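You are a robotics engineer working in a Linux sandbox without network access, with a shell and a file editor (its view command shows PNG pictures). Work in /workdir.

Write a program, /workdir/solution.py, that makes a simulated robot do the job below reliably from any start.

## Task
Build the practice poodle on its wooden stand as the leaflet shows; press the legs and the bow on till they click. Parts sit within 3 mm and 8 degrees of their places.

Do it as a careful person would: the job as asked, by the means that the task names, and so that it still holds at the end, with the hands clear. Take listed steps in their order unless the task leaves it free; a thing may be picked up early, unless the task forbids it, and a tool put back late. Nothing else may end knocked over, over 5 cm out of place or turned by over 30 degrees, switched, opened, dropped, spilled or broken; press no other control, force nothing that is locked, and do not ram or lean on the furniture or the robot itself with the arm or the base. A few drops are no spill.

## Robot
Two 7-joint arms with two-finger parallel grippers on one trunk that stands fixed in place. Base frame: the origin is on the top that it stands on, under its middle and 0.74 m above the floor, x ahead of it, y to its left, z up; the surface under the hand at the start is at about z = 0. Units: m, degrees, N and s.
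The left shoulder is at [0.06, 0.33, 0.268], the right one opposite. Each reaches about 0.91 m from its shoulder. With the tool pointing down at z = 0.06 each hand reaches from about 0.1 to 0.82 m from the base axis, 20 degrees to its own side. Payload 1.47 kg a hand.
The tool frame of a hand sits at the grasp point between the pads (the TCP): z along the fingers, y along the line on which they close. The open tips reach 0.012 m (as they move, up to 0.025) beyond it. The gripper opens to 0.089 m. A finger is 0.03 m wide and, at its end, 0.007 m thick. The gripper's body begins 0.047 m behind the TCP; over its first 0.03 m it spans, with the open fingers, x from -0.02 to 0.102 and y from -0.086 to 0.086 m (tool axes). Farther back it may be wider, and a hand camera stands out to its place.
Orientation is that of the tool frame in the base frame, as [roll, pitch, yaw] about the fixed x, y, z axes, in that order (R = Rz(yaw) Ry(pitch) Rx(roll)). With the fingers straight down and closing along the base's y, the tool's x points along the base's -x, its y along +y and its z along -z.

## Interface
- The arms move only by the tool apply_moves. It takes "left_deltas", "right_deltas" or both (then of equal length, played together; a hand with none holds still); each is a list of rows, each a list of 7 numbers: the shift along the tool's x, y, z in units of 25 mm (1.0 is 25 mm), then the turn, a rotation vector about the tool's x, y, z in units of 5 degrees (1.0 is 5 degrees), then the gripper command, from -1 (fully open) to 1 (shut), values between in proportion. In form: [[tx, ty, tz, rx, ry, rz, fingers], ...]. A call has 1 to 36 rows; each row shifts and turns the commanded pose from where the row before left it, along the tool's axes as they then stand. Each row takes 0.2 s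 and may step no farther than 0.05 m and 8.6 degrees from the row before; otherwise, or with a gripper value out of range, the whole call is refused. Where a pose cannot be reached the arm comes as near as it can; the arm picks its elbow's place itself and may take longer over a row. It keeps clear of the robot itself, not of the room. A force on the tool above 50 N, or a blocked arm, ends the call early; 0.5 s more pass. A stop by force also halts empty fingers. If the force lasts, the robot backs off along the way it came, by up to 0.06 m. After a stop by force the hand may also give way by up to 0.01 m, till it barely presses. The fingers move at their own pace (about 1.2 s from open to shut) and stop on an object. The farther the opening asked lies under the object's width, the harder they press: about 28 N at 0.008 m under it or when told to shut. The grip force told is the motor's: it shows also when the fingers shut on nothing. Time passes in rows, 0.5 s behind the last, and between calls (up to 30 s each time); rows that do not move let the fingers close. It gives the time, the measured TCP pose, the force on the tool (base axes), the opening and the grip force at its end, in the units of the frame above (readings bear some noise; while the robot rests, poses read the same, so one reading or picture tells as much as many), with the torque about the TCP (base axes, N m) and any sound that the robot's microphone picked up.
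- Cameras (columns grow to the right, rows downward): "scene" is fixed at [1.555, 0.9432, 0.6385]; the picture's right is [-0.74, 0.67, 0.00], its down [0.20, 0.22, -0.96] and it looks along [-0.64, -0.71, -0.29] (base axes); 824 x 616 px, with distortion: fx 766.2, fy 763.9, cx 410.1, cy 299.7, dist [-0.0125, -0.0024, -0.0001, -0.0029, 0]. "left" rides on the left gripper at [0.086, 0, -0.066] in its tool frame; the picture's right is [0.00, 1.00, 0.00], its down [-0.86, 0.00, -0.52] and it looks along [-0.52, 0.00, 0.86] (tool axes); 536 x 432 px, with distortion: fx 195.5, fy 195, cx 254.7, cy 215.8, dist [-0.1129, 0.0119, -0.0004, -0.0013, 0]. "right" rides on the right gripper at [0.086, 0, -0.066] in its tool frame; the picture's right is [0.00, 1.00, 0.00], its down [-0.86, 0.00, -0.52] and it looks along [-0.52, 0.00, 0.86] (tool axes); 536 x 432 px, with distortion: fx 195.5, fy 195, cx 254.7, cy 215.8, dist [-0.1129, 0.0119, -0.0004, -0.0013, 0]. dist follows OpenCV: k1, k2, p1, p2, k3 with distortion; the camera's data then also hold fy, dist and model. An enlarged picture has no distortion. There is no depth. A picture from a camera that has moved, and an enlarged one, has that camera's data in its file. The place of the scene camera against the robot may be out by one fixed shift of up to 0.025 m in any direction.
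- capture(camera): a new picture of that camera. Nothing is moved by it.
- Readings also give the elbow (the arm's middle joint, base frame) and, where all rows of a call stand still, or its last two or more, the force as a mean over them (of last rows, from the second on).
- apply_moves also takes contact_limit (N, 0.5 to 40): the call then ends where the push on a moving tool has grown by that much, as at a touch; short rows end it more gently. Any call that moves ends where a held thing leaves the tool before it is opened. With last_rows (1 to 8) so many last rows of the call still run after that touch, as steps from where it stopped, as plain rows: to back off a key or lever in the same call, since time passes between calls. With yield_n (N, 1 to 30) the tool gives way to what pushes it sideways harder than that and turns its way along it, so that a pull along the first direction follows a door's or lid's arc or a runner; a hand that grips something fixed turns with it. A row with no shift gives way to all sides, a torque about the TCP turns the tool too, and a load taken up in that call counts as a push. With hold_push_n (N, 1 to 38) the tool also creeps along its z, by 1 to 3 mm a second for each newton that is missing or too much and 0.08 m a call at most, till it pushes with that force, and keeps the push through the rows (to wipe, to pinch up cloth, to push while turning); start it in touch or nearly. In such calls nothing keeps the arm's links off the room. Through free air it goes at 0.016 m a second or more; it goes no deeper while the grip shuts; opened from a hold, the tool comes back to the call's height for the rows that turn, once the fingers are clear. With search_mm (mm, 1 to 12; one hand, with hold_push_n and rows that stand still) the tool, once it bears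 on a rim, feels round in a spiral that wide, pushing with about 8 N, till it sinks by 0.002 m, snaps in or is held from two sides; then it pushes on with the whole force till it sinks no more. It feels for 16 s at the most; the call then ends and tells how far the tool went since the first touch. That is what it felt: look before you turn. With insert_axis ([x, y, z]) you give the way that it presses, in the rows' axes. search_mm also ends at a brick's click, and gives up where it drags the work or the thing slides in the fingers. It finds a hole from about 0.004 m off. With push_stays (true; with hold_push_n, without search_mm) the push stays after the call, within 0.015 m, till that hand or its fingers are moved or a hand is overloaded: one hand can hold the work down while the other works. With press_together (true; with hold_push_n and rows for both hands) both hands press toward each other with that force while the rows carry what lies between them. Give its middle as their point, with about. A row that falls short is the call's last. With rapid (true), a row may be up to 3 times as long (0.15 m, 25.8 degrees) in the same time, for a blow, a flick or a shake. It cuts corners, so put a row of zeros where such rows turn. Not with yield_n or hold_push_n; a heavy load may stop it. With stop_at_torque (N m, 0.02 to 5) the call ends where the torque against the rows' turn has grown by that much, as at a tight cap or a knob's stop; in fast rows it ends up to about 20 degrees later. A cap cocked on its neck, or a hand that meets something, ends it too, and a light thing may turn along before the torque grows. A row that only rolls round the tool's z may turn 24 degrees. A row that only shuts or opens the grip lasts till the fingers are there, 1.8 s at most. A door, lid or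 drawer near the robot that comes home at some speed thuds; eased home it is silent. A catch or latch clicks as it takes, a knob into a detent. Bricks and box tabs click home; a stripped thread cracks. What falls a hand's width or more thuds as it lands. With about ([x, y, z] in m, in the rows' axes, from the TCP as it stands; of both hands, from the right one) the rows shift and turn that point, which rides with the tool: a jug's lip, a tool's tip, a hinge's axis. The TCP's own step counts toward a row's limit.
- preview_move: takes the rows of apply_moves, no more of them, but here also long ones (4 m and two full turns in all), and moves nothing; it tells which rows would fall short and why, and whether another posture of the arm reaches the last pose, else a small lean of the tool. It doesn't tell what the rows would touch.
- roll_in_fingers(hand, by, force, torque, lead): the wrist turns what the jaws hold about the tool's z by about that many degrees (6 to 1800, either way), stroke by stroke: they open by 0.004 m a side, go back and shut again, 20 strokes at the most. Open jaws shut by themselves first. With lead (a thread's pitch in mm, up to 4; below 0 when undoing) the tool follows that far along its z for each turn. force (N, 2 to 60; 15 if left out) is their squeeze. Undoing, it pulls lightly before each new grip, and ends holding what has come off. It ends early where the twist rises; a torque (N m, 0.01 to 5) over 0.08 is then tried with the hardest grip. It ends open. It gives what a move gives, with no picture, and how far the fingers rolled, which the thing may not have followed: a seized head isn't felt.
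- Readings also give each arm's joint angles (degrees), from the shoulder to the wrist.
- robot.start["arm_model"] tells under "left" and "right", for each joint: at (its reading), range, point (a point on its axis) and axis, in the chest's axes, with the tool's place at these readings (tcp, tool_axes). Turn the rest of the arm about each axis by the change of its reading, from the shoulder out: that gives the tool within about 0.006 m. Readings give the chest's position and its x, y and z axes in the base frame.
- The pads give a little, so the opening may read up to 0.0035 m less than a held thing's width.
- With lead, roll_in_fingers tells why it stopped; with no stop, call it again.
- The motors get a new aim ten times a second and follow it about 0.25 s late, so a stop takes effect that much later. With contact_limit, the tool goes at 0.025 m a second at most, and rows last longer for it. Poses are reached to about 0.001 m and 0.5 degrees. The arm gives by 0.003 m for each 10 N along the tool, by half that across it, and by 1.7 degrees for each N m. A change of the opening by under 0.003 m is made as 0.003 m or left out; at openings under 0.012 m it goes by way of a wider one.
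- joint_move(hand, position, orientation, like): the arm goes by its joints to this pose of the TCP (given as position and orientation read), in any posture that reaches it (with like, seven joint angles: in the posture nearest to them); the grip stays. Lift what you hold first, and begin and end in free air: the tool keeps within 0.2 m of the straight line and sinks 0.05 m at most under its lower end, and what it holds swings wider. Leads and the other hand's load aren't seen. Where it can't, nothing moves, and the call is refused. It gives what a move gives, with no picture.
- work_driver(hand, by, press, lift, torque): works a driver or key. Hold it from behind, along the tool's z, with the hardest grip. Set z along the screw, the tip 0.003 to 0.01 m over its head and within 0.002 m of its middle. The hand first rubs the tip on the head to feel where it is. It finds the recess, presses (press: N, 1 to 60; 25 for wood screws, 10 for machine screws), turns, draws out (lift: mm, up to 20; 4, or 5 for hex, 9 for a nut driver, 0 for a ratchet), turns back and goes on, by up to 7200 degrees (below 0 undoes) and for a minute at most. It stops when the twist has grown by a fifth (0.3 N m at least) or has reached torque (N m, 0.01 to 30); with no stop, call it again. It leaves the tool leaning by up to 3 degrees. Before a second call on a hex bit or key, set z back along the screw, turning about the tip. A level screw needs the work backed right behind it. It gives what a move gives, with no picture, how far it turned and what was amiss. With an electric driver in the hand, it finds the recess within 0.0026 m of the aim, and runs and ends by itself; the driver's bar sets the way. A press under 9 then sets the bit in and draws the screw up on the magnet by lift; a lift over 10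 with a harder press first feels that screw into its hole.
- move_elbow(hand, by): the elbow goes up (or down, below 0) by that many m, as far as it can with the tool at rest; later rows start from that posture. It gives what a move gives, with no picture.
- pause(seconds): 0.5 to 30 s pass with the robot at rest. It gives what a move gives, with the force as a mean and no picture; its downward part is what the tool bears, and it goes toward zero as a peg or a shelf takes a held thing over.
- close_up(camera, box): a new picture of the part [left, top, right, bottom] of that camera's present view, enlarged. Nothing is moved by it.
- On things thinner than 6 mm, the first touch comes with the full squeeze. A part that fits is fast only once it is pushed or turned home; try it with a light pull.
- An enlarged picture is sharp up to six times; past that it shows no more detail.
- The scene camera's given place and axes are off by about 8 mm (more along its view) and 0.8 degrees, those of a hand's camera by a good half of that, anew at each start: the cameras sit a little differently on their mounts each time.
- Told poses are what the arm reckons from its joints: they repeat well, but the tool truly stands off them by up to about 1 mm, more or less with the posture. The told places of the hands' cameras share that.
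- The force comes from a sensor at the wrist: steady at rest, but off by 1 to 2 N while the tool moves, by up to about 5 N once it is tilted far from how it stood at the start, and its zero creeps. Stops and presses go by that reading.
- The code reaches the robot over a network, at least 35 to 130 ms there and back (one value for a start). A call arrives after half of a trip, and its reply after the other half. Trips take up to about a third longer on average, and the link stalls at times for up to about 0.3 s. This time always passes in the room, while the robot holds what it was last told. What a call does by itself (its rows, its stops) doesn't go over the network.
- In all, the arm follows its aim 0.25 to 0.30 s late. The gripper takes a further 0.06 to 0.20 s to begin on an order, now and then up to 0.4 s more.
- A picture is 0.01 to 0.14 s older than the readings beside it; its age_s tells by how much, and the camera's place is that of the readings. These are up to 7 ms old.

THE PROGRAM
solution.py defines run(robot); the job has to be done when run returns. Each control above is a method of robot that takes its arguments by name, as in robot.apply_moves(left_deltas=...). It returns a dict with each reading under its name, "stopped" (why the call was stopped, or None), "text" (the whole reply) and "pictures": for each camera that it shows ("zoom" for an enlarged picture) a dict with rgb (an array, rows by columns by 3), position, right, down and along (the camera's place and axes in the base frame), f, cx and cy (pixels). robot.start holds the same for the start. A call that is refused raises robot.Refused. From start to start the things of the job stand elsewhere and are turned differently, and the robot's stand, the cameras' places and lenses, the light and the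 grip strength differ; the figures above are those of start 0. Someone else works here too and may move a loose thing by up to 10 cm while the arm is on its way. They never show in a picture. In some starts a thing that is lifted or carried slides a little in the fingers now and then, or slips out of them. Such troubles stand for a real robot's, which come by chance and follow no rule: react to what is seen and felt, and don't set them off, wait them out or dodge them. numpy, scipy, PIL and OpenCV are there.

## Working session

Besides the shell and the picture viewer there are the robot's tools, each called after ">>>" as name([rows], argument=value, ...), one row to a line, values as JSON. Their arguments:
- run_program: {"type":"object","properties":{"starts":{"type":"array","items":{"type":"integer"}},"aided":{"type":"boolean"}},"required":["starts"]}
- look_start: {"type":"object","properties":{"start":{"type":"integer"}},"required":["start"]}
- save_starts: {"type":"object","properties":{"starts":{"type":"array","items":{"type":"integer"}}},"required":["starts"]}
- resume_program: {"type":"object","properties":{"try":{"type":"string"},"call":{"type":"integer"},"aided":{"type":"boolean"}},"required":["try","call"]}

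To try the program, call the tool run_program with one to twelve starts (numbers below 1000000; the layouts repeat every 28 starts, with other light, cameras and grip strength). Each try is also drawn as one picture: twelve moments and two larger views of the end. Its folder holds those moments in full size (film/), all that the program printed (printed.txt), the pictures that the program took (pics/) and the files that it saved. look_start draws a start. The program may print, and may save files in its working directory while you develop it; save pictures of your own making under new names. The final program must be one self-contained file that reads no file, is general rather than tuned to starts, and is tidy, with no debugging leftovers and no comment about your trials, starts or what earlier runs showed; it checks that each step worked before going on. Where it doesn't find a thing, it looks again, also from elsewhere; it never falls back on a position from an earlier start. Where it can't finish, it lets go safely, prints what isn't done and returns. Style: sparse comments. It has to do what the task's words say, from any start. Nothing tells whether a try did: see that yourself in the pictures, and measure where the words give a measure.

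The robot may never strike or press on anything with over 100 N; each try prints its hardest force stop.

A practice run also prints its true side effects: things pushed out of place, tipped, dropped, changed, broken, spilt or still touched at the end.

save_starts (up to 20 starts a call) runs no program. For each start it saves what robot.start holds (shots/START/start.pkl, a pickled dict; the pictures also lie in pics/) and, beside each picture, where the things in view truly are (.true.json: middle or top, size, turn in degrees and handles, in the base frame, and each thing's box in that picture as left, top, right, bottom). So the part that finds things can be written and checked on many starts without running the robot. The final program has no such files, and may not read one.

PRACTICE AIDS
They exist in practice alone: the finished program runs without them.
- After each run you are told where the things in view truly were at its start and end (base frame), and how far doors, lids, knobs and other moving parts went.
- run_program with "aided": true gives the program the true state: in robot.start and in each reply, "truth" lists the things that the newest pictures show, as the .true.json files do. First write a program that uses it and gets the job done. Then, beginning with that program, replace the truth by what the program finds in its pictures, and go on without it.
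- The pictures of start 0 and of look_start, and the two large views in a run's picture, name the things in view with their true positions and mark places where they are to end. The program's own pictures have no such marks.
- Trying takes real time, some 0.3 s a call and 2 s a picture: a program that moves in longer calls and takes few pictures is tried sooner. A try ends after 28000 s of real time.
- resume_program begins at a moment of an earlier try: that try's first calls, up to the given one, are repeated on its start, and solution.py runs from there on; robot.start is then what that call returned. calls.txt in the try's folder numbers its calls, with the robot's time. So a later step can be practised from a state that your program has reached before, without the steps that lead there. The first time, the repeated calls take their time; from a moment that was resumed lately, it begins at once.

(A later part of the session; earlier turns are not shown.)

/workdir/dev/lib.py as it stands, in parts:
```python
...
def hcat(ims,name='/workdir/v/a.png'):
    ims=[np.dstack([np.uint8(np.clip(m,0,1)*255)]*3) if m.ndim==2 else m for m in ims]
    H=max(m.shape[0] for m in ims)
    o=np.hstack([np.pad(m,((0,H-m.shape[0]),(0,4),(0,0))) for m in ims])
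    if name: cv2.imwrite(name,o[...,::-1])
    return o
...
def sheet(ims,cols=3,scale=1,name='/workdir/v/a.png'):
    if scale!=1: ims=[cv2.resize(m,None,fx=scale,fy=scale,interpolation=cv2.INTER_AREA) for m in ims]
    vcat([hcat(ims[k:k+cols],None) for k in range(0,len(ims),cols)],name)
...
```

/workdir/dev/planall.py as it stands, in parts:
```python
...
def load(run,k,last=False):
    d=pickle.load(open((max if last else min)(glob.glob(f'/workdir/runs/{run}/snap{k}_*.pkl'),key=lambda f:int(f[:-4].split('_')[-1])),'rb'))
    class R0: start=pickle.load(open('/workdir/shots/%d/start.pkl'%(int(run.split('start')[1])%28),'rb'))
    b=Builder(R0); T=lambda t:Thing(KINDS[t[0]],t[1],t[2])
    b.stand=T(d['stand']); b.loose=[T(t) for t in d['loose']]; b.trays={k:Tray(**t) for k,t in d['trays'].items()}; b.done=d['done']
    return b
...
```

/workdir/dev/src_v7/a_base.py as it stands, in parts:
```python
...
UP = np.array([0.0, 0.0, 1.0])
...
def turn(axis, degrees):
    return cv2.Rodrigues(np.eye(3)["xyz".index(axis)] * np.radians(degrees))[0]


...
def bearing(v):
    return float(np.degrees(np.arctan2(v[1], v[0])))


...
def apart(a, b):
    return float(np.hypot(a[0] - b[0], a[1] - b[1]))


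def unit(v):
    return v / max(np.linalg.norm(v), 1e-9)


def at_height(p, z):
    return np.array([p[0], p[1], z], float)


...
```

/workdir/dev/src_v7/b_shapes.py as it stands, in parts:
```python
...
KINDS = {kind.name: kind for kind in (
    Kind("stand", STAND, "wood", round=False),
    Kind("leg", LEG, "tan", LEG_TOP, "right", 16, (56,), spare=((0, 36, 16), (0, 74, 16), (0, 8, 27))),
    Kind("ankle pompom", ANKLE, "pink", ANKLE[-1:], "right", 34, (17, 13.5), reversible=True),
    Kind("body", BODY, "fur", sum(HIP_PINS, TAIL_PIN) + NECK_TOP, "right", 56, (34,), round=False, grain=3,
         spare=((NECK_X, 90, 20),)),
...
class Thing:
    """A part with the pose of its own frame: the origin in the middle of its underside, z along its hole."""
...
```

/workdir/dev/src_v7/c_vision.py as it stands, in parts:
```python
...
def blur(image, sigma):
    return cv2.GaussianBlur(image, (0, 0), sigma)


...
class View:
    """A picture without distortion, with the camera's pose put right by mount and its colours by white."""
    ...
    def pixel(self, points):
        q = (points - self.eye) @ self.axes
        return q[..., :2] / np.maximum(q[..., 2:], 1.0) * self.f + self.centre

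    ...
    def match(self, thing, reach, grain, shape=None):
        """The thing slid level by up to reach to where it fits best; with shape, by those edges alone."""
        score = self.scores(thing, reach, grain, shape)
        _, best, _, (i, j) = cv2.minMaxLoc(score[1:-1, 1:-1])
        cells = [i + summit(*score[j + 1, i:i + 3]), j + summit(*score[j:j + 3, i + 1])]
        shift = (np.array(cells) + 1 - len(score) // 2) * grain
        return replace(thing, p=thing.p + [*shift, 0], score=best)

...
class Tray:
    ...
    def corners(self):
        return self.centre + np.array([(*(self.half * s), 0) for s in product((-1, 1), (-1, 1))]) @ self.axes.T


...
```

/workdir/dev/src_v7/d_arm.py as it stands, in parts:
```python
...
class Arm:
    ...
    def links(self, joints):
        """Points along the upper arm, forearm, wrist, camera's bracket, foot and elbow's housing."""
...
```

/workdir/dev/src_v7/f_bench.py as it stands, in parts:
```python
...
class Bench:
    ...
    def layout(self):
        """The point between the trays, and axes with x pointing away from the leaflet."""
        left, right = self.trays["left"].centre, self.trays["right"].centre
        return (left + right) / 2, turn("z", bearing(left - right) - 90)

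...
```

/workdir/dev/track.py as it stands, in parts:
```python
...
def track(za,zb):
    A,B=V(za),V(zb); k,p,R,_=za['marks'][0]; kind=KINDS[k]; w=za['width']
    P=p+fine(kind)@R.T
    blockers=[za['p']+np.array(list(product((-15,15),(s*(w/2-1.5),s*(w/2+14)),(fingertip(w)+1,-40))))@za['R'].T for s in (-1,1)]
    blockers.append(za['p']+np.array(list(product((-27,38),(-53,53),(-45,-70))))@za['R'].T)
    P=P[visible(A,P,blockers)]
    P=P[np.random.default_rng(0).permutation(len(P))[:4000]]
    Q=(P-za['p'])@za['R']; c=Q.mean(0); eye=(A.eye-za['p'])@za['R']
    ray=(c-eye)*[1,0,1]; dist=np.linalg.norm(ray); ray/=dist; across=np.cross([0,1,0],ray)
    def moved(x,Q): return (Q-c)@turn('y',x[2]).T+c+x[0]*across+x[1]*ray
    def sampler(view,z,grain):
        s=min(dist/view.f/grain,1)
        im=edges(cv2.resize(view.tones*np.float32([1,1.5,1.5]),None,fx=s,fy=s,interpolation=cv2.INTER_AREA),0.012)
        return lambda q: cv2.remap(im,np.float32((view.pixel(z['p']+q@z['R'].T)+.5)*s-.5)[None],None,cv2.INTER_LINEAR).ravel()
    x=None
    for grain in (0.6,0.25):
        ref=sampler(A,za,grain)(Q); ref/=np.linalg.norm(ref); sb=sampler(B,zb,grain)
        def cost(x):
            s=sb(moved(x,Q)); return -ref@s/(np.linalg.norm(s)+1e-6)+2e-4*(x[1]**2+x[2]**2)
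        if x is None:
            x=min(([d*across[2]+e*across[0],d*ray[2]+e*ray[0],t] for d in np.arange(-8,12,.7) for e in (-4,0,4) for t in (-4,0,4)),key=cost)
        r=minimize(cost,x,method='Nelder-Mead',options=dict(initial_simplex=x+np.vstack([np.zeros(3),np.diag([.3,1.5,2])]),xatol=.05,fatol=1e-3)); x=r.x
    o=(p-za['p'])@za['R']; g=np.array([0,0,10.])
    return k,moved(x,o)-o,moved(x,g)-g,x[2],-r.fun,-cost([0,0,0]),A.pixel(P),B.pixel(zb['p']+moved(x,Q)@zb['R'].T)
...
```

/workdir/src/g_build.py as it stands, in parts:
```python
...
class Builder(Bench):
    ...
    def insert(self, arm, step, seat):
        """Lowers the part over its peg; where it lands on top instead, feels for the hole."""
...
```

View /workdir/dev/v.png

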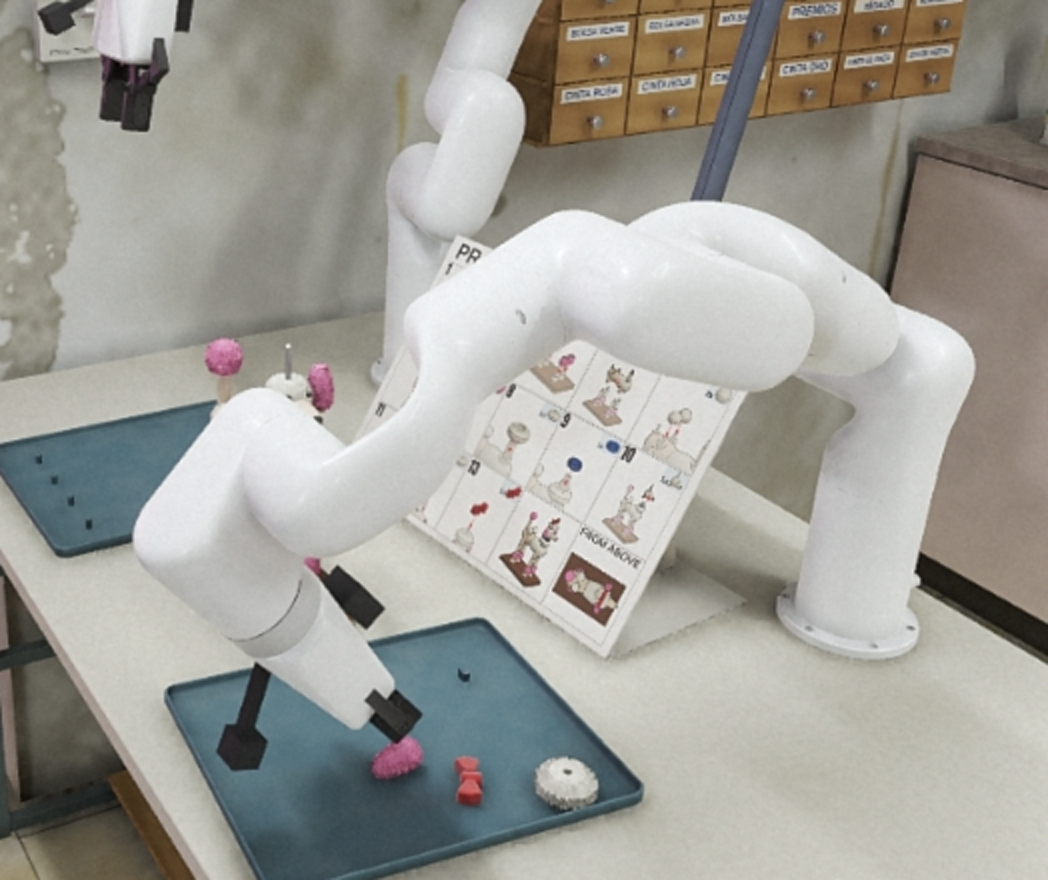

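```bash
cd /workdir && cat dev/lib.py | head -40; ls shots | tr '\n' ' '; ls runs | tail -50 | tr '\n' ' '; python - <<'E'
import json,glob
for f in sorted(glob.glob('/workdir/shots/12/pics/*.true.json'))[:1]:
    d=json.load(open(f)); print(str(d)[:600])
E
grep -l leaflet shots/*/pics/*.json | head -3
```

```text
import glob,pickle,json,sys,time
for f in sorted(glob.glob('/workdir/src/[a-y]_*.py')): exec(compile(open(f).read(),f,'exec'))
dbg=print; mark=lambda *a:None
np.set_printoptions(precision=2,suppress=True,linewidth=200)
def hcat(ims,name='/workdir/v/a.png'):
    ims=[np.dstack([np.uint8(np.clip(m,0,1)*255)]*3) if m.ndim==2 else m for m in ims]
    H=max(m.shape[0] for m in ims)
    o=np.hstack([np.pad(m,((0,H-m.shape[0]),(0,4),(0,0))) for m in ims])
    if name: cv2.imwrite(name,o[...,::-1])
    return o
def vcat(ims,name='/workdir/v/a.png'):
    W=max(m.shape[1] for m in ims)
    o=np.vstack([np.pad(m,((0,4),(0,W-m.shape[1]),(0,0))) for m in ims])
    if name: cv2.imwrite(name,o[...,::-1])
    return o
def sheet(ims,cols=3,scale=1,name='/workdir/v/a.png'):
    if scale!=1: ims=[cv2.resize(m,None,fx=scale,fy=scale,interpolation=cv2.INTER_AREA) for m in ims]
    vcat([hcat(ims[k:k+cols],None) for k in range(0,len(ims),cols)],name)
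def over(v,things,shape=None,txt='',im=None,label=True):
    im=np.ascontiguousarray(v.rgb.copy()) if im is None else im
    for t in things:
        side=np.sign(t.R[:,2]@(v.eye-t.p))
        for pc in shape or t.kind.shape:
            if pc.facing in (0,side):
                h=cv2.convexHull(np.rint(np.clip(v.pixel(t.p+pc.points@t.R.T),-1e4,1e4)*16).astype(np.int32)); cv2.polylines(im,[h],True,(0,255,0),1,cv2.LINE_AA,4)
        if label: cv2.putText(im,'%s %.2f'%(t.kind.name[:7],t.score),tuple(int(x) for x in v.pixel(t.middle)),0,0.45,(255,255,0),1,cv2.LINE_AA)
    cv2.putText(im,txt,(3,16),0,0.55,(0,0,0),3,cv2.LINE_AA);cv2.putText(im,txt,(3,16),0,0.55,(255,255,0),1,cv2.LINE_AA)
    return im
0 1 10 11 12 13 14 15 16 17 18 19 2 20 21 22 23 24 25 26 27 3 4 5 5001 5002 5003 5004 5005 5006 5007 5008 5009 5010 5011 5012 5013 5014 5015 5016 5017 5018 5019 5020 5021 5022 5023 5024 5025 5026 5027 5028 5029 5030 5031 5032 5033 5034 5035 5036 5037 5038 5039 5040 5041 5042 5043 5044 5045 5046 5047 5048 5049 5050 5051 5052 5053 5054 5055 5056 5057 5058 5059 5060 5061 5062 5063 5064 5065 5066 5067 5068 5069 5070 5071 5072 5073 5074 5075 5076 5077 5078 5079 52 6 7 8 9 039_start5026 039_start5036 039_start5054 039_start5060 039_start5068 039_start5074 040_start5074 041_start5074 042_start5074 043_start5001 043_start5002 043_start5003 043_start5005 043_start5007 043_start5013 043_start5018 043_start5023 043_start5028 043_start5033 043_start5034 043_start5046 044_start5009 044_start5010 044_start5011 044_start5030 044_start5034 044_start5040 044_start5050 044_start5055 044_start5061 044_start5064 044_start5073 044_start5102 045_start14 045_start5040 045_start5064 045_start6 046_start7001 046_start7003 046_start7006 046_start7008 046_start7010 046_start7012 046_start7015 046_start7017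 046_start7019 046_start7021 046_start7024 046_start7026 047_start7012 {'time_s': 0.0, 'things': [{'name': 'poodle stand', 'centre': [0.509, -0.011, 0.019], 'size': [0.2, 0.12, 0.038], 'yaw': 87.0, 'tilt': 0, 'foot_top_z': [0.0, 0.038], 'box': [140, 193, 233, 242]}, {'name': 'ankle pompom', 'centre': [0.528, -0.352, 0.018], 'size': [0.034, 0.034, 0.027], 'yaw': 85.0, 'tilt': 0, 'foot_top_z': [0.004, 0.031], 'box': [55, 219, 73, 234]}, {'name': 'ankle pompom', 'centre': [0.533, -0.298, 0.018], 'size': [0.034, 0.034, 0.027], 'yaw': 85.0, 'tilt': 0, 'foot_top_z': [0.004, 0.031], 'box': [73, 221, 91, 236]}, {'name': 'ankle pompom', 'centre': [0.538, -0.243, 0.018], '
```

>>> save_starts(starts=[7012])

```text
shots/7012: start.pkl, pics/000_scene.true.json, pics/000_right.true.json, pics/000_left.true.json
```

```bash
cd /workdir && cat > dev/x3.py <<'E'
import sys,re,os; sys.path.insert(0,'/workdir/dev')
from lib import *
def load(d):
    n=int(d.split('start')[1]); sn=sorted(glob.glob(d+'/snap*.pkl'))
    if not sn: return None
    D=pickle.load(open(sn[0],'rb')); b=Builder.__new__(Builder); b.arms={}
    for h in D['arms']:
        a=Arm.__new__(Arm); a.__dict__.update(D['arms'][h]); b.arms[h]=a
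    b.trays={k:Tray(**t) for k,t in D['trays'].items()}; T=lambda t:Thing(KINDS[t[0]],t[1],t[2]); b.stand=T(D['stand']); b.loose=[T(t) for t in D['loose']]; b.done=D['done']; b.hold=None
    return n,b
def leaf(b):
    m,A=b.layout(); return m+np.array([(-185-0.7*z,y,z) for y in range(-240,241,12) for z in range(0,265,12)])@A.T
if __name__=='__main__':
  rows=[]
  for d in sorted(glob.glob('runs/0[34]*')):
    if not os.path.exists(d+'/log.txt'): continue
    try: r=load(d)
    except Exception as e: continue
    if not r: continue
    n,b=r; L=leaf(b); best={}
    for l in open(d+'/log.txt'):
        m=re.match(r'\[(\d+) \d+\]\s+([lr]) (apply|joint).*\[((?:-?\d+, ){6}-?\d+)\]',l)
        if m:
            a=b.arms['left' if m[2]=='l' else 'right']; q=np.array(eval(m[4]),float); dd=cdist(a.links(q)[0],L).min()
            if dd<best.get(m[2],(999,))[0]: best[m[2]]=(dd,int(m[1]),q[:3])
    m,A=b.layout()
    if len(best)==2: rows.append((n%28,d[5:],np.r_[m[:2],bearing(A[:,0])].round(),b.arms['left'].shoulder.round(),*['%s %.0f #%d %s'%(k,*best[k]) for k in 'lr']))
  for r in sorted(rows,key=lambda r:r[0]): print(*r)
E
python dev/x3.py
```

```text
0 031_start0 [527.  33.  -7.] [ 60. 330. 268.] l 74 #489 [56. 67.  0.] r 143 #227 [40. 46.  0.]
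0 034_start2800 [527.  33.  -7.] [ 60. 330. 268.] l 75 #416 [-8. 59.  0.] r 143 #277 [43. 45.  0.]
0 039_start5068 [526.  32.  -7.] [ 60. 330. 268.] l 105 #356 [ 8. 37.  0.] r 142 #26 [43. 45.  1.]
0 044_start5040 [526.  32.  -7.] [ 60. 330. 268.] l 96 #484 [ 0. 44. -1.] r 142 #226 [40. 46.  0.]
1 030_start29 [555.   5.   0.] [ 60. 330. 268.] l 126 #13 [25. 36.  0.] r 112 #238 [37. 46.  0.]
1 043_start5013 [556.   6.   0.] [ 60. 330. 268.] l 123 #13 [25. 38.  0.] r 113 #222 [36. 46.  1.]
2 031_start2 [538. -13.  -7.] [ 60. 330. 268.] l 128 #13 [27. 35.  1.] r 125 #26 [41. 37.  0.]
2 034_start2830 [538. -12.  -7.] [ 60. 330. 268.] l 122 #351 [11. 40.  1.] r 125 #214 [38. 38.  0.]
3 031_start3 [529.  82.  -0.] [ 60. 330. 268.] l 67 #379 [-2. 51.  1.] r 132 #26 [46. 52.  0.]
3 034_start2859 [529.  82.   0.] [ 60. 330. 268.] l 85 #369 [-7. 34.  0.] r 133 #26 [47. 51.  0.]
4 034_start2888 [484.  24.  -0.] [ 60. 330. 268.] l 82 #350 [ 8. 26.  0.] r 110 #209 [43. 35.  1.]
5 034_start2917 [501.  45.  -8.] [ 60. 330. 268.] l 86 #448 [-4. 38. -1.] r 165 #260 [48. 37.  0.]
5 044_start5073 [500.  44.  -8.] [ 60. 330. 268.] l 85 #465 [-3. 38. -1.] r 163 #28 [48. 38.  0.]
6 030_start34 [454.  18.  42.] [ 60. 330. 268.] l 348 #1 [  1. -17.  -1.] r 97 #445 [72. 57.  1.]
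6 039_start5074 [453.  17.  42.] [ 60. 330. 268.] l 309 #475 [-51. -45.   0.] r 99 #382 [46. 52.  3.]
6 042_start5074 [453.  17.  42.] [ 60. 330. 268.] l 347 #417 [ 23. -49.   0.] r 106 #563 [74. 53.  0.]
6 043_start5018 [453.  18.  42.] [ 60. 330. 268.] l 347 #1 [  0. -17.   0.] r 86 #161 [19. 60.  1.]
6 043_start5046 [453.  18.  42.] [ 60. 330. 268.] l 348 #1 [  1. -17.   0.] r 102 #73 [19. 53.  0.]
6 044_start5102 [453.  18.  42.] [ 60. 330. 268.] l 347 #1 [  0. -17.   0.] r 102 #72 [19. 53.  0.]
7 034_start2947 [485.  78.   4.] [ 60. 330. 268.] l 46 #440 [52. 36.  2.] r 124 #222 [46. 44.  0.]
7 039_start5019 [486.  79.   3.] [ 60. 330. 268.] l 54 #355 [ 2. 24.  1.] r 126 #26 [50. 43.  0.]
8 034_start2976 [506.  29.  -2.] [ 60. 330. 268.] l 89 #357 [ 7. 31.  0.] r 118 #220 [40. 44.  0.]
9 034_start3005 [517. -21.  -3.] [ 60. 330. 268.] l 122 #365 [12. 34.  1.] r 99 #229 [40. 33.  1.]
10 030_start38 [495.  62.  -5.] [ 60. 330. 268.] l 77 #291 [58. 46.  0.] r 157 #215 [47. 43.  1.]
10 039_start5022 [497.  63.  -5.] [ 60. 330. 268.] l 80 #350 [ 4. 30.  0.] r 155 #26 [50. 43.  0.]
10 044_start5050 [495.  62.  -5.] [ 60. 330. 268.] l 78 #366 [ 5. 31.  0.] r 155 #28 [51. 42.  0.]
11 030_start39 [474.  19.  -7.] [ 60. 330. 268.] l 72 #242 [59. 41.  4.] r 143 #206 [42. 32.  1.]
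11 043_start5023 [475.  15.  -7.] [ 60. 330. 268.] l 71 #253 [59. 42.  4.] r 139 #217 [42. 32.  1.]
12 034_start3036 [518.  -6.  -6.] [ 60. 330. 268.] l 109 #376 [13. 36.  1.] r 122 #220 [38. 34.  0.]
13 034_start3065 [491.  34.   7.] [ 60. 330. 268.] l 103 #13 [26. 26.  1.] r 100 #219 [42. 38.  0.]
14 034_start3094 [477.  68.   4.] [ 60. 330. 268.] l 57 #1 [  0. -17.   0.] r 126 #207 [47. 36.  1.]
14 039_start5026 [475.  67.   4.] [ 60. 330. 268.] l 48 #276 [55. 39.  1.] r 124 #112 [46. 35.  1.]
14 039_start5054 [478.  68.   4.] [ 60. 330. 268.] l 57 #1 [  0. -17.   0.] r 124 #217 [47. 37.  1.]
15 034_start3123 [486.  -5.   2.] [ 60. 330. 268.] l 108 #13 [30. 32.  0.] r 84 #217 [38. 34.  0.]
15 044_start5055 [486.  -3.   2.] [ 60. 330. 268.] l 108 #15 [30. 31.  0.] r 84 #216 [38. 34.  0.]
16 043_start5028 [489.  65.   1.] [ 60. 330. 268.] l 60 #356 [ 4. 26.  0.] r 125 #26 [48. 44.  1.]
17 030_start45 [530. -19.  -4.] [ 60. 330. 268.] l 116 #13 [27. 39.  0.] r 103 #26 [39. 40.  0.]
17 043_start5001 [531. -16.  -4.] [ 60. 330. 268.] l 116 #13 [28. 38.  0.] r 105 #216 [36. 41.  0.]
18 043_start5002 [501. -46.  -4.] [ 60. 330. 268.] l 128 #13 [31. 29.  1.] r 81 #210 [38. 32.  1.]
18 044_start5030 [503. -46.  -5.] [ 60. 330. 268.] l 127 #15 [31. 31.  0.] r 84 #115 [36. 30.  3.]
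19 030_start47 [517.  -2.  -4.] [ 60. 330. 268.] l 86 #292 [65. 61.  0.] r 116 #216 [37. 37.  0.]
19 043_start5003 [516.  -1.  -5.] [ 60. 330. 268.] l 104 #13 [30. 35.  0.] r 118 #227 [37. 36.  0.]
20 030_start48 [526.  67.   2.] [ 60. 330. 268.] l 86 #489 [ 5. 30.  0.] r 128 #239 [44. 46.  2.]
20 031_start20 [526.  68.   2.] [ 60. 330. 268.] l 63 #464 [61. 66. -1.] r 128 #26 [50. 46.  0.]
20 039_start5060 [527.  67.   2.] [ 60. 330. 268.] l 87 #361 [ 4. 30.  0.] r 126 #220 [45. 47.  1.]
21 030_start49 [466. -52.  42.] [ 60. 330. 268.] l 410 #13 [35. 35.  0.] r 82 #482 [74. 53.  1.]
21 043_start5005 [466. -52.  42.] [ 60. 330. 268.] l 410 #13 [36. 37.  0.] r 83 #440 [72. 52.  3.]
21 043_start5033 [465. -52.  42.] [ 60. 330. 268.] l 410 #13 [34. 34.  0.] r 79 #283 [ 6. 56.  0.]
21 044_start5061 [465. -51.  42.] [ 60. 330. 268.] l 411 #15 [33. 35.  0.] r 83 #450 [72. 52.  3.]
22 030_start50 [484.  27.  -6.] [ 60. 330. 268.] l 76 #380 [-4. 35. -1.] r 144 #219 [41. 39.  0.]
22 044_start5034 [484.  28.  -6.] [ 60. 330. 268.] l 76 #382 [-4. 35. -1.] r 144 #221 [41. 39.  1.]
23 030_start51 [530.  69.  -4.] [ 60. 330. 268.] l 85 #494 [-18.  48.  -1.] r 139 #268 [47. 51.  0.]
23 043_start5007 [530.  69.  -4.] [ 60. 330. 268.] l 80 #479 [-7. 49. -1.] r 135 #26 [49. 52.  0.]
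24 030_start52 [546.  -9.   3.] [ 60. 330. 268.] l 138 #13 [26. 33.  1.] r 115 #214 [39. 40.  0.]
24 039_start5036 [547.  -9.   3.] [ 60. 330. 268.] l 140 #13 [26. 33.  1.] r 118 #109 [38. 38.  0.]
24 044_start5064 [547.  -9.   3.] [ 60. 330. 268.] l 138 #15 [26. 34.  0.] r 118 #111 [37. 38.  1.]
25 044_start5009 [516.  24.  -5.] [ 60. 330. 268.] l 98 #367 [ 9. 34.  0.] r 134 #263 [43. 40.  0.]
26 044_start5010 [523.  56.  -5.] [ 60. 330. 268.] l 98 #355 [ 6. 35.  0.] r 139 #256 [46. 50.  0.]
27 030_start27 [521.  18.  -5.] [ 60. 330. 268.] l 103 #386 [-2. 38. -1.] r 132 #225 [40. 40.  0.]
27 044_start5011 [521.  19.  -5.] [ 60. 330. 268.] l 102 #378 [-2. 38. -2.] r 130 #28 [43. 41.  0.]
```

```bash
cd /workdir && cat > dev/x4.py <<'E'
import sys; sys.path.insert(0,'/workdir/dev')
from x3 import *
ims=[]
for d in ['034_start3036','039_start5026','034_start2947','031_start0','031_start20','043_start5018']:
    n,b=load('runs/'+d); s=pickle.load(open('shots/%d/start.pkl'%(n%28),'rb')); pic=s['pictures']['scene']
    K=np.array([[pic['f'],0,pic['cx']],[0,pic['fy'],pic['cy']],[0,0,1]]); v=View(pic,np.zeros(6),np.full(3,200.))
    m,A=b.layout(); C=m+np.array([(-185-0.7*z,y,z) for y,z in ((-240,0),(240,0),(240,264),(-240,264))])@A.T
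    def px(P): return cv2.projectPoints((P-v.eye)@v.axes,np.zeros(3),np.zeros(3),K,np.array(pic['dist']))[0][:,0]
    im=cv2.resize(pic['rgb'],None,fx=2,fy=2,interpolation=cv2.INTER_CUBIC)
    for P in [C]+[t.corners[[0,1,3,2]]+14*UP for t in b.trays.values()]: cv2.polylines(im,[np.int32(px(P)*2+.5)],True,(255,0,0),1)
    c=np.int32(px(C).mean(0)*2); x0,y0=max(c[0]-260,0),max(c[1]-240,0); ims.append(im[y0:y0+520,x0:x0+560])
sheet(ims,3)
E
python dev/x4.py
```

```text
(no output)
```

View /workdir/v/a.png

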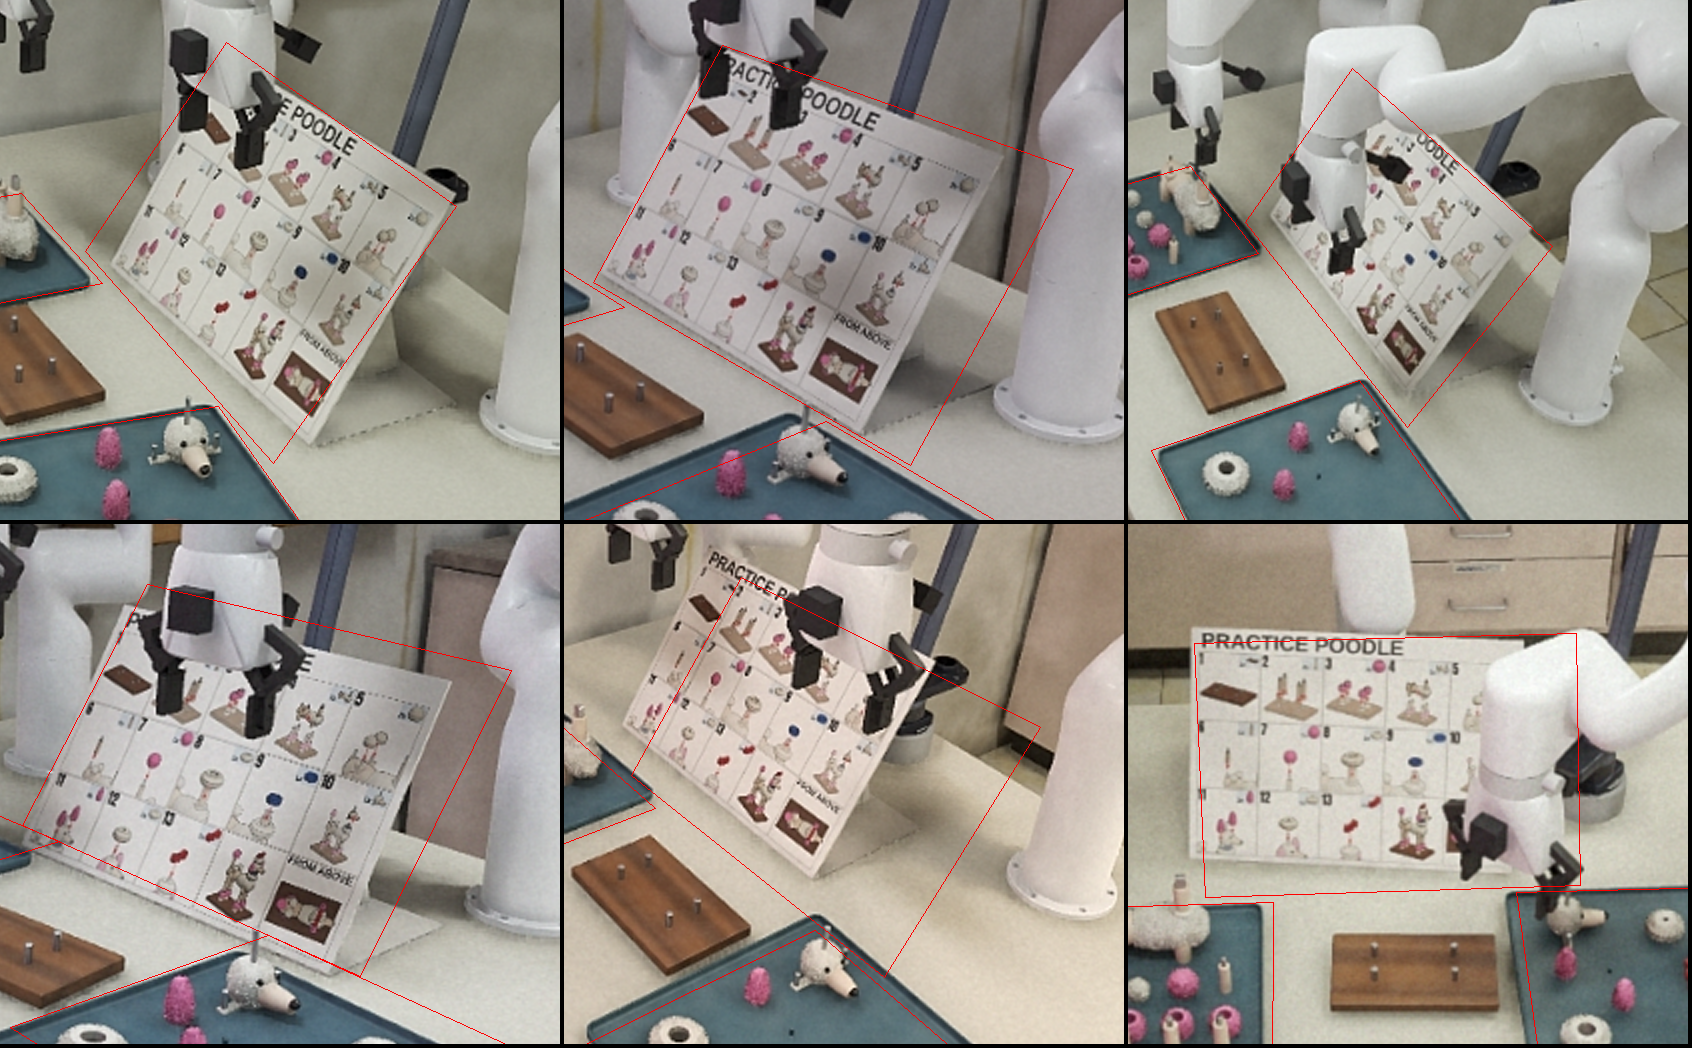

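```bash
cd /workdir && cat > dev/x4.py <<'E'
import sys; sys.path.insert(0,'/workdir/dev')
from x3 import *
S={}
for d in sorted(glob.glob('runs/0[234]*')):
    if not os.path.exists(d+'/log.pkl'): continue
    try: n,b=load(d)
    except Exception: continue
    L=pickle.load(open(d+'/log.pkl','rb')); P=[z for z in L[:24] if z['target'] is None]
    if {z['h'] for z in P}!={'left','right'}: continue
    S[n]=dict(d=d,pics={z['h']:z for z in P})
pickle.dump(S,open('dev/wide.pkl','wb')); print(len(S),sorted({n%28 for n in S}))
ims=[]
for n in 3036,5060,5018:
    for h in 'left','right': ims.append(S[n]['pics'][h]['rgb']); print(ims[-1].shape,S[n]['pics'][h]['f'])
sheet(ims,2)
E
python dev/x4.py
```

```text
53 [0, 1, 4, 5, 6, 7, 8, 9, 10, 11, 12, 13, 14, 15, 16, 17, 18, 19, 20, 21, 22, 23, 24, 25, 26, 27]Traceback (most recent call last):
  File "/workdir/dev/x4.py", line 14, in <module>
    for h in 'left','right': ims.append(S[n]['pics'][h]['rgb']); print(ims[-1].shape,S[n]['pics'][h]['f'])
                                        ~^^^
KeyError: 3036
```

View /workdir/v/a.png

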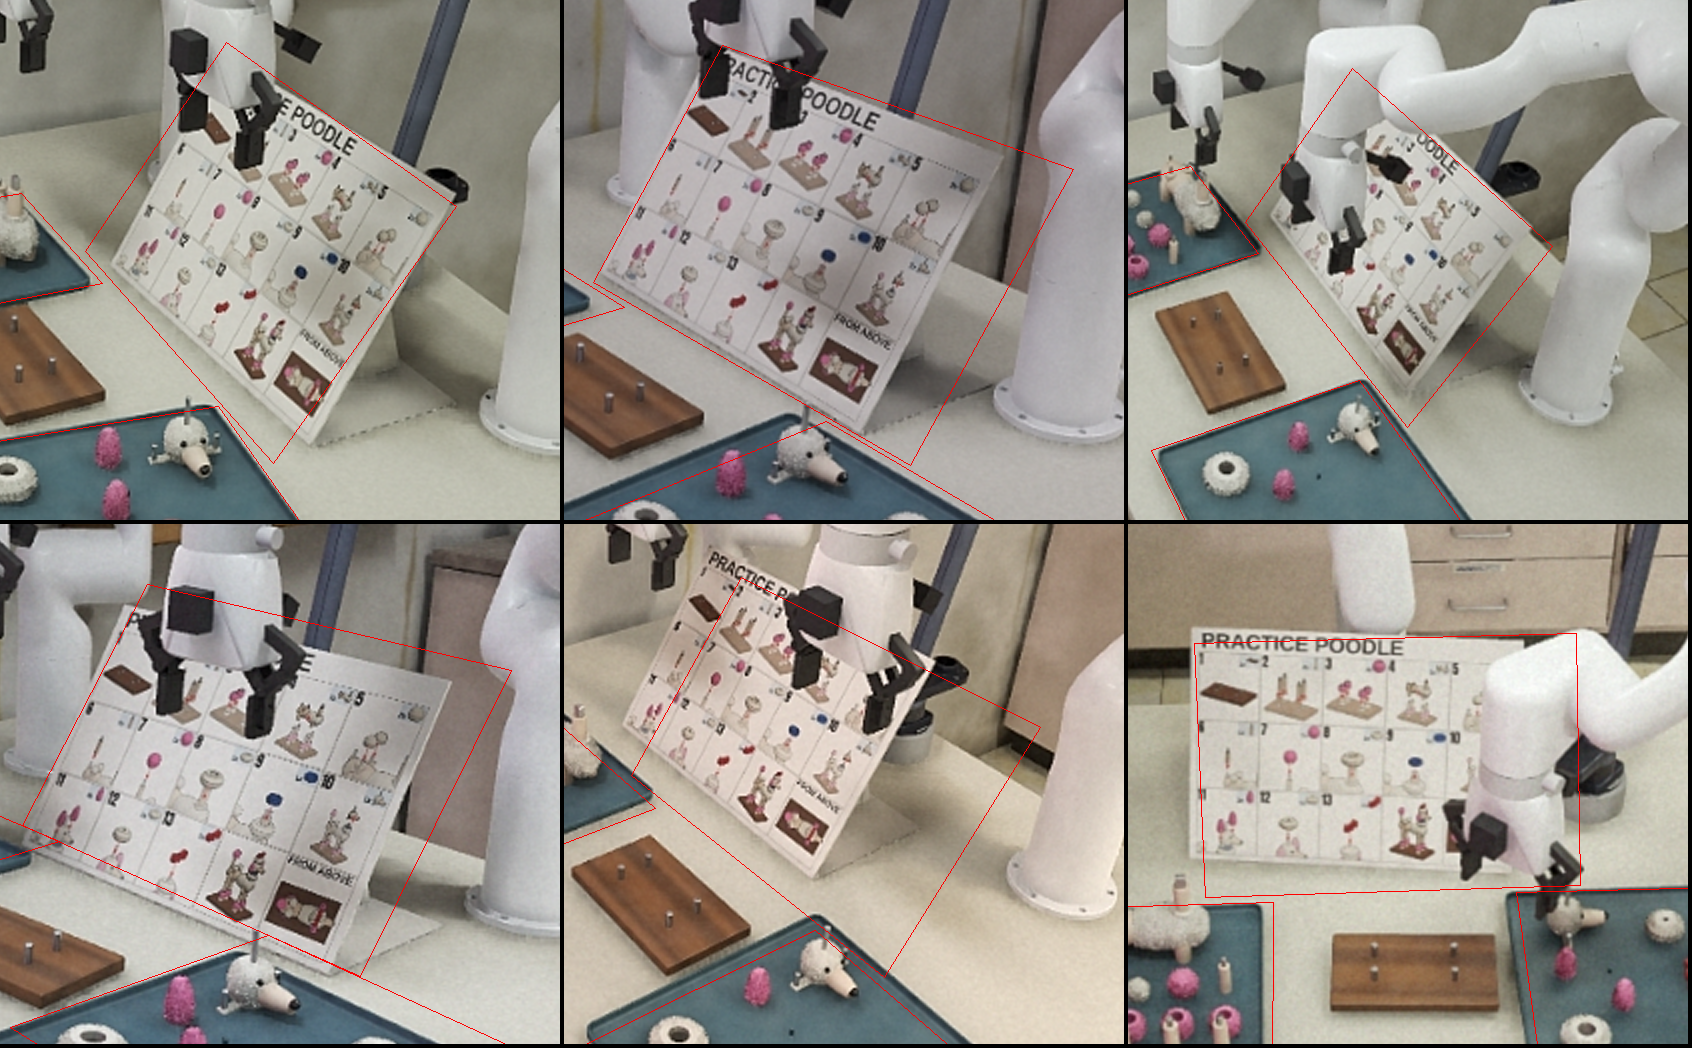

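```bash
cd /workdir && cat > dev/x5.py <<'E'
import sys; sys.path.insert(0,'/workdir/dev')
from x3 import *
S=pickle.load(open('dev/wide.pkl','rb')); print([(n,n%28) for n in S])
ims=[]
for k in 12,20,6:
    n=[n for n in S if n%28==k][-1]
    for h in 'left','right': ims.append(S[n]['pics'][h]['rgb']); print(n,ims[-1].shape,S[n]['pics'][h]['f'])
sheet(ims,2)
E
python dev/x5.py
```

```text
[(4, 4), (5, 5), (6, 6), (9, 9), (10, 10), (11, 11), (12, 12), (13, 13), (14, 14), (15, 15), (16, 16), (17, 17), (18, 18), (19, 19), (7, 7), (8, 8), (20, 20), (22, 22), (23, 23), (24, 24), (25, 25), (26, 26), (5019, 7), (5022, 10), (5026, 14), (5036, 24), (5054, 14), (5060, 20), (5068, 0), (5074, 6), (5001, 17), (5002, 18), (5003, 19), (5005, 21), (5007, 23), (5013, 1), (5018, 6), (5023, 11), (5028, 16), (5033, 21), (5046, 6), (5009, 25), (5010, 26), (5011, 27), (5030, 18), (5034, 22), (5040, 0), (5050, 10), (5055, 15), (5061, 21), (5064, 24), (5073, 5), (5102, 6)]
12 (434, 536, 3) 144.4
12 (434, 536, 3) 144.4
5060 (434, 536, 3) 144.4
5060 (434, 536, 3) 144.4
5102 (434, 536, 3) 144.4
5102 (434, 536, 3) 144.4
```

View /workdir/v/a.png

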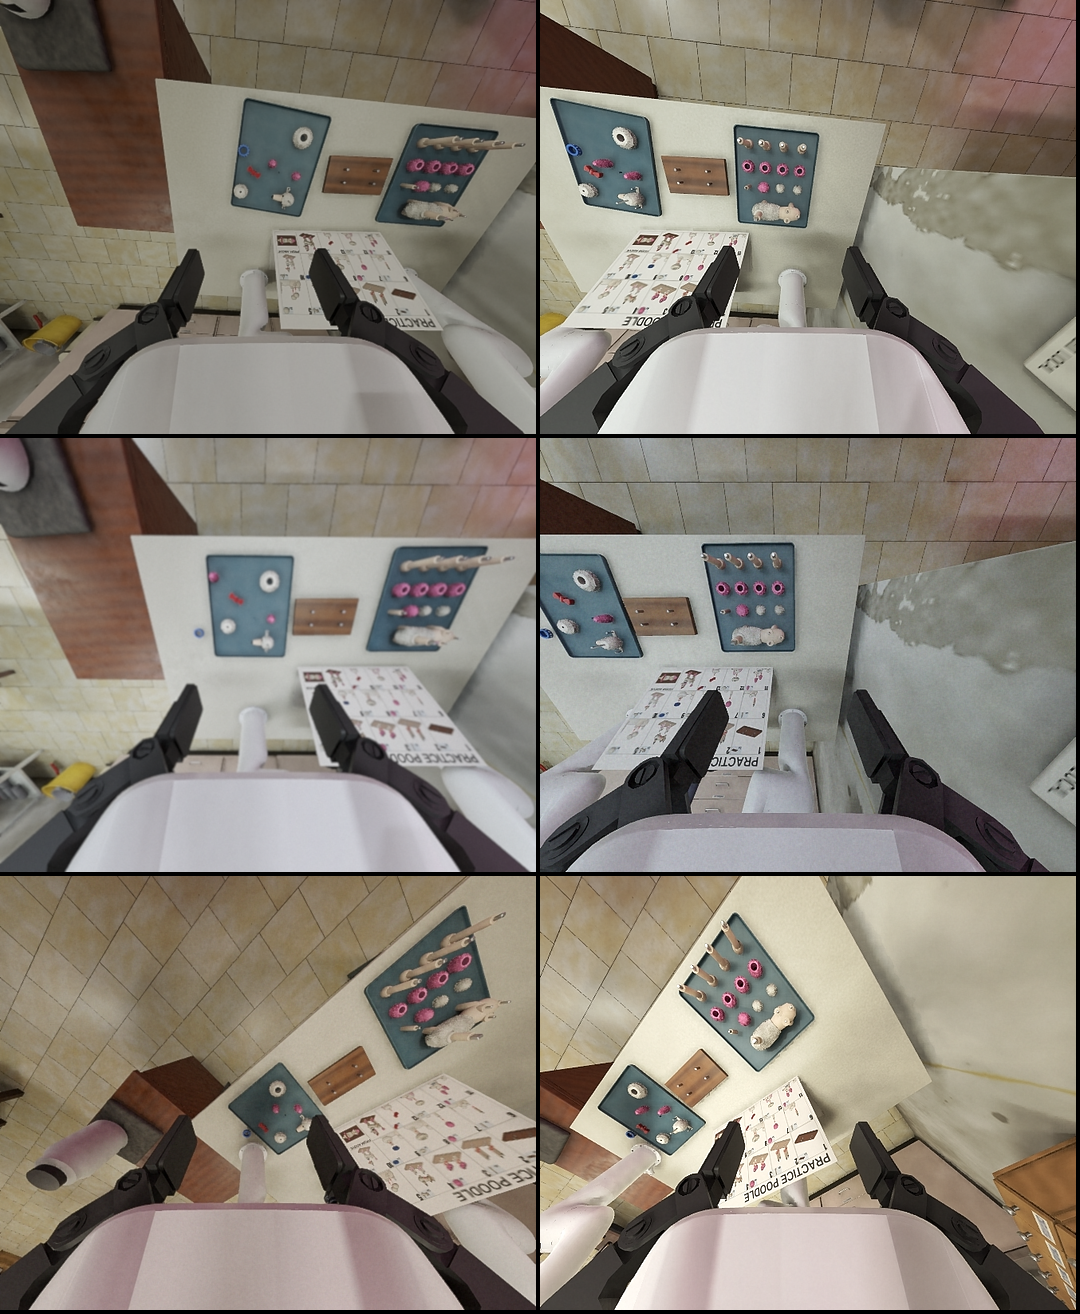

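```bash
cd /workdir && cat > dev/x5.py <<'E'
import sys; sys.path.insert(0,'/workdir/dev')
from x3 import *
S=pickle.load(open('dev/wide.pkl','rb'))
def get(n):
    _,b=load(S[n]['d']); return b,[View(S[n]['pics'][h],b.arms[h].mount,b.arms[h].white) for h in ('left','right')]
def tri(V,uv):
    A=[np.eye(3)-np.outer(r,r) for r in [unit(v.axes@np.r_[(np.array(u)-v.centre)/v.f,1]) for v,u in zip(V,uv)]]
    return np.linalg.solve(sum(A),sum(a@v.eye for a,v in zip(A,V)))
def rect(v,p,yaw,tilt=35):
    s,y=np.mgrid[340:-20:-1,-240:240]; P=p+np.dstack([-s*np.sin(np.radians(tilt)),y,s*np.cos(np.radians(tilt))])@turn('z',yaw).T
    return cv2.remap(v.rgb,np.float32(v.pixel(P)),None,cv2.INTER_CUBIC)
if __name__=='__main__':
    b,V=get(12); C=np.array([tri(V,u) for u in [((273,230),(97,230)),((380,232),(212,232)),((280,328),(21,328)),((445,331),(188,329))]]); print(C)
    print(np.linalg.norm(C[0]-C[1]),np.linalg.norm(C[2]-C[3]),np.linalg.norm(C[0]-C[2]),bearing(C[2]-C[3])-90,bearing(((C[2]-C[0])[2],apart(C[2],C[0]))))
    hcat([rect(v,at_height(C[:2].mean(0),0),bearing(C[2]-C[3])-90) for v in V])
E
python dev/x5.py
```

```text
[[ 312.37  257.8    15.65]
 [ 290.82 -169.7    -6.16]
 [ 153.77  266.16  261.73]
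 [ 141.78 -161.84  260.89]]
428.59786588528027 428.173611465921 292.88391772874826 -1.6046675265506423 32.837891719215584
```

View /workdir/v/a.png

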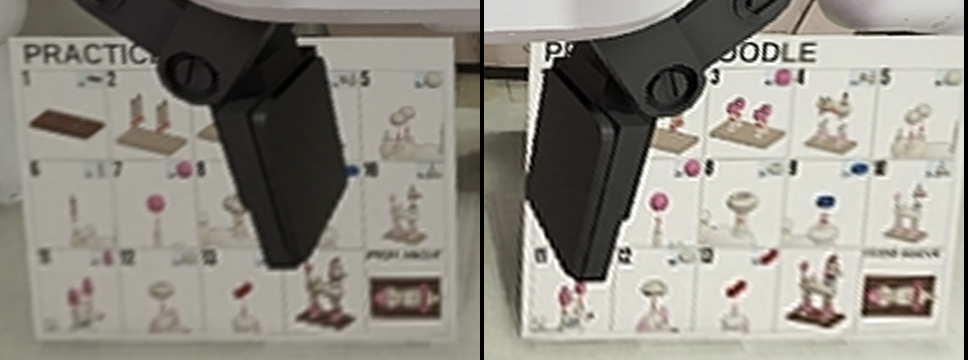

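```bash
cd /workdir && cat > dev/x6.py <<'E'
import sys; sys.path.insert(0,'/workdir/dev')
from x5 import *
from scipy.optimize import minimize
b,V=get(12)
def red(im): im=np.log(im.astype(np.float32)+8); return np.clip(blur(im[...,0]-im[...,1],2)-0.1,0,0.4)
def f(x): a,c=(red(rect(v,at_height(x,0)*[1,0,0]+[0,46,0],x[1],x[2])) for v in V); return -(a*c).sum()/np.sqrt((a*a).sum()*(c*c).sum())
x=np.array([302,-2,31.]); r=minimize(f,x,method='Nelder-Mead',options=dict(initial_simplex=np.vstack([x,x+np.diag([4,1,1])]))); print(r.x,r.fun); x=r.x
ims=[rect(v,np.array([x[0],46,0]),x[1],x[2]) for v in V]; m=np.maximum(*ims); m=cv2.resize(m,None,fx=2,fy=2)
for y in range(-200,201,50): cv2.line(m,(2*(y+240),0),(2*(y+240),720),(0,255,0),1); cv2.putText(m,str(y),(2*(y+240),12),0,.45,(0,0,255),1)
for s in range(0,301,50): cv2.line(m,(0,2*(340-s)),(960,2*(340-s)),(0,255,0),1); cv2.putText(m,str(s),(0,2*(340-s)),0,.45,(0,0,255),1)
hcat([m])
E
python dev/x6.py
```

```text
[303.57  -1.85  29.83] -0.7297359704971313
```

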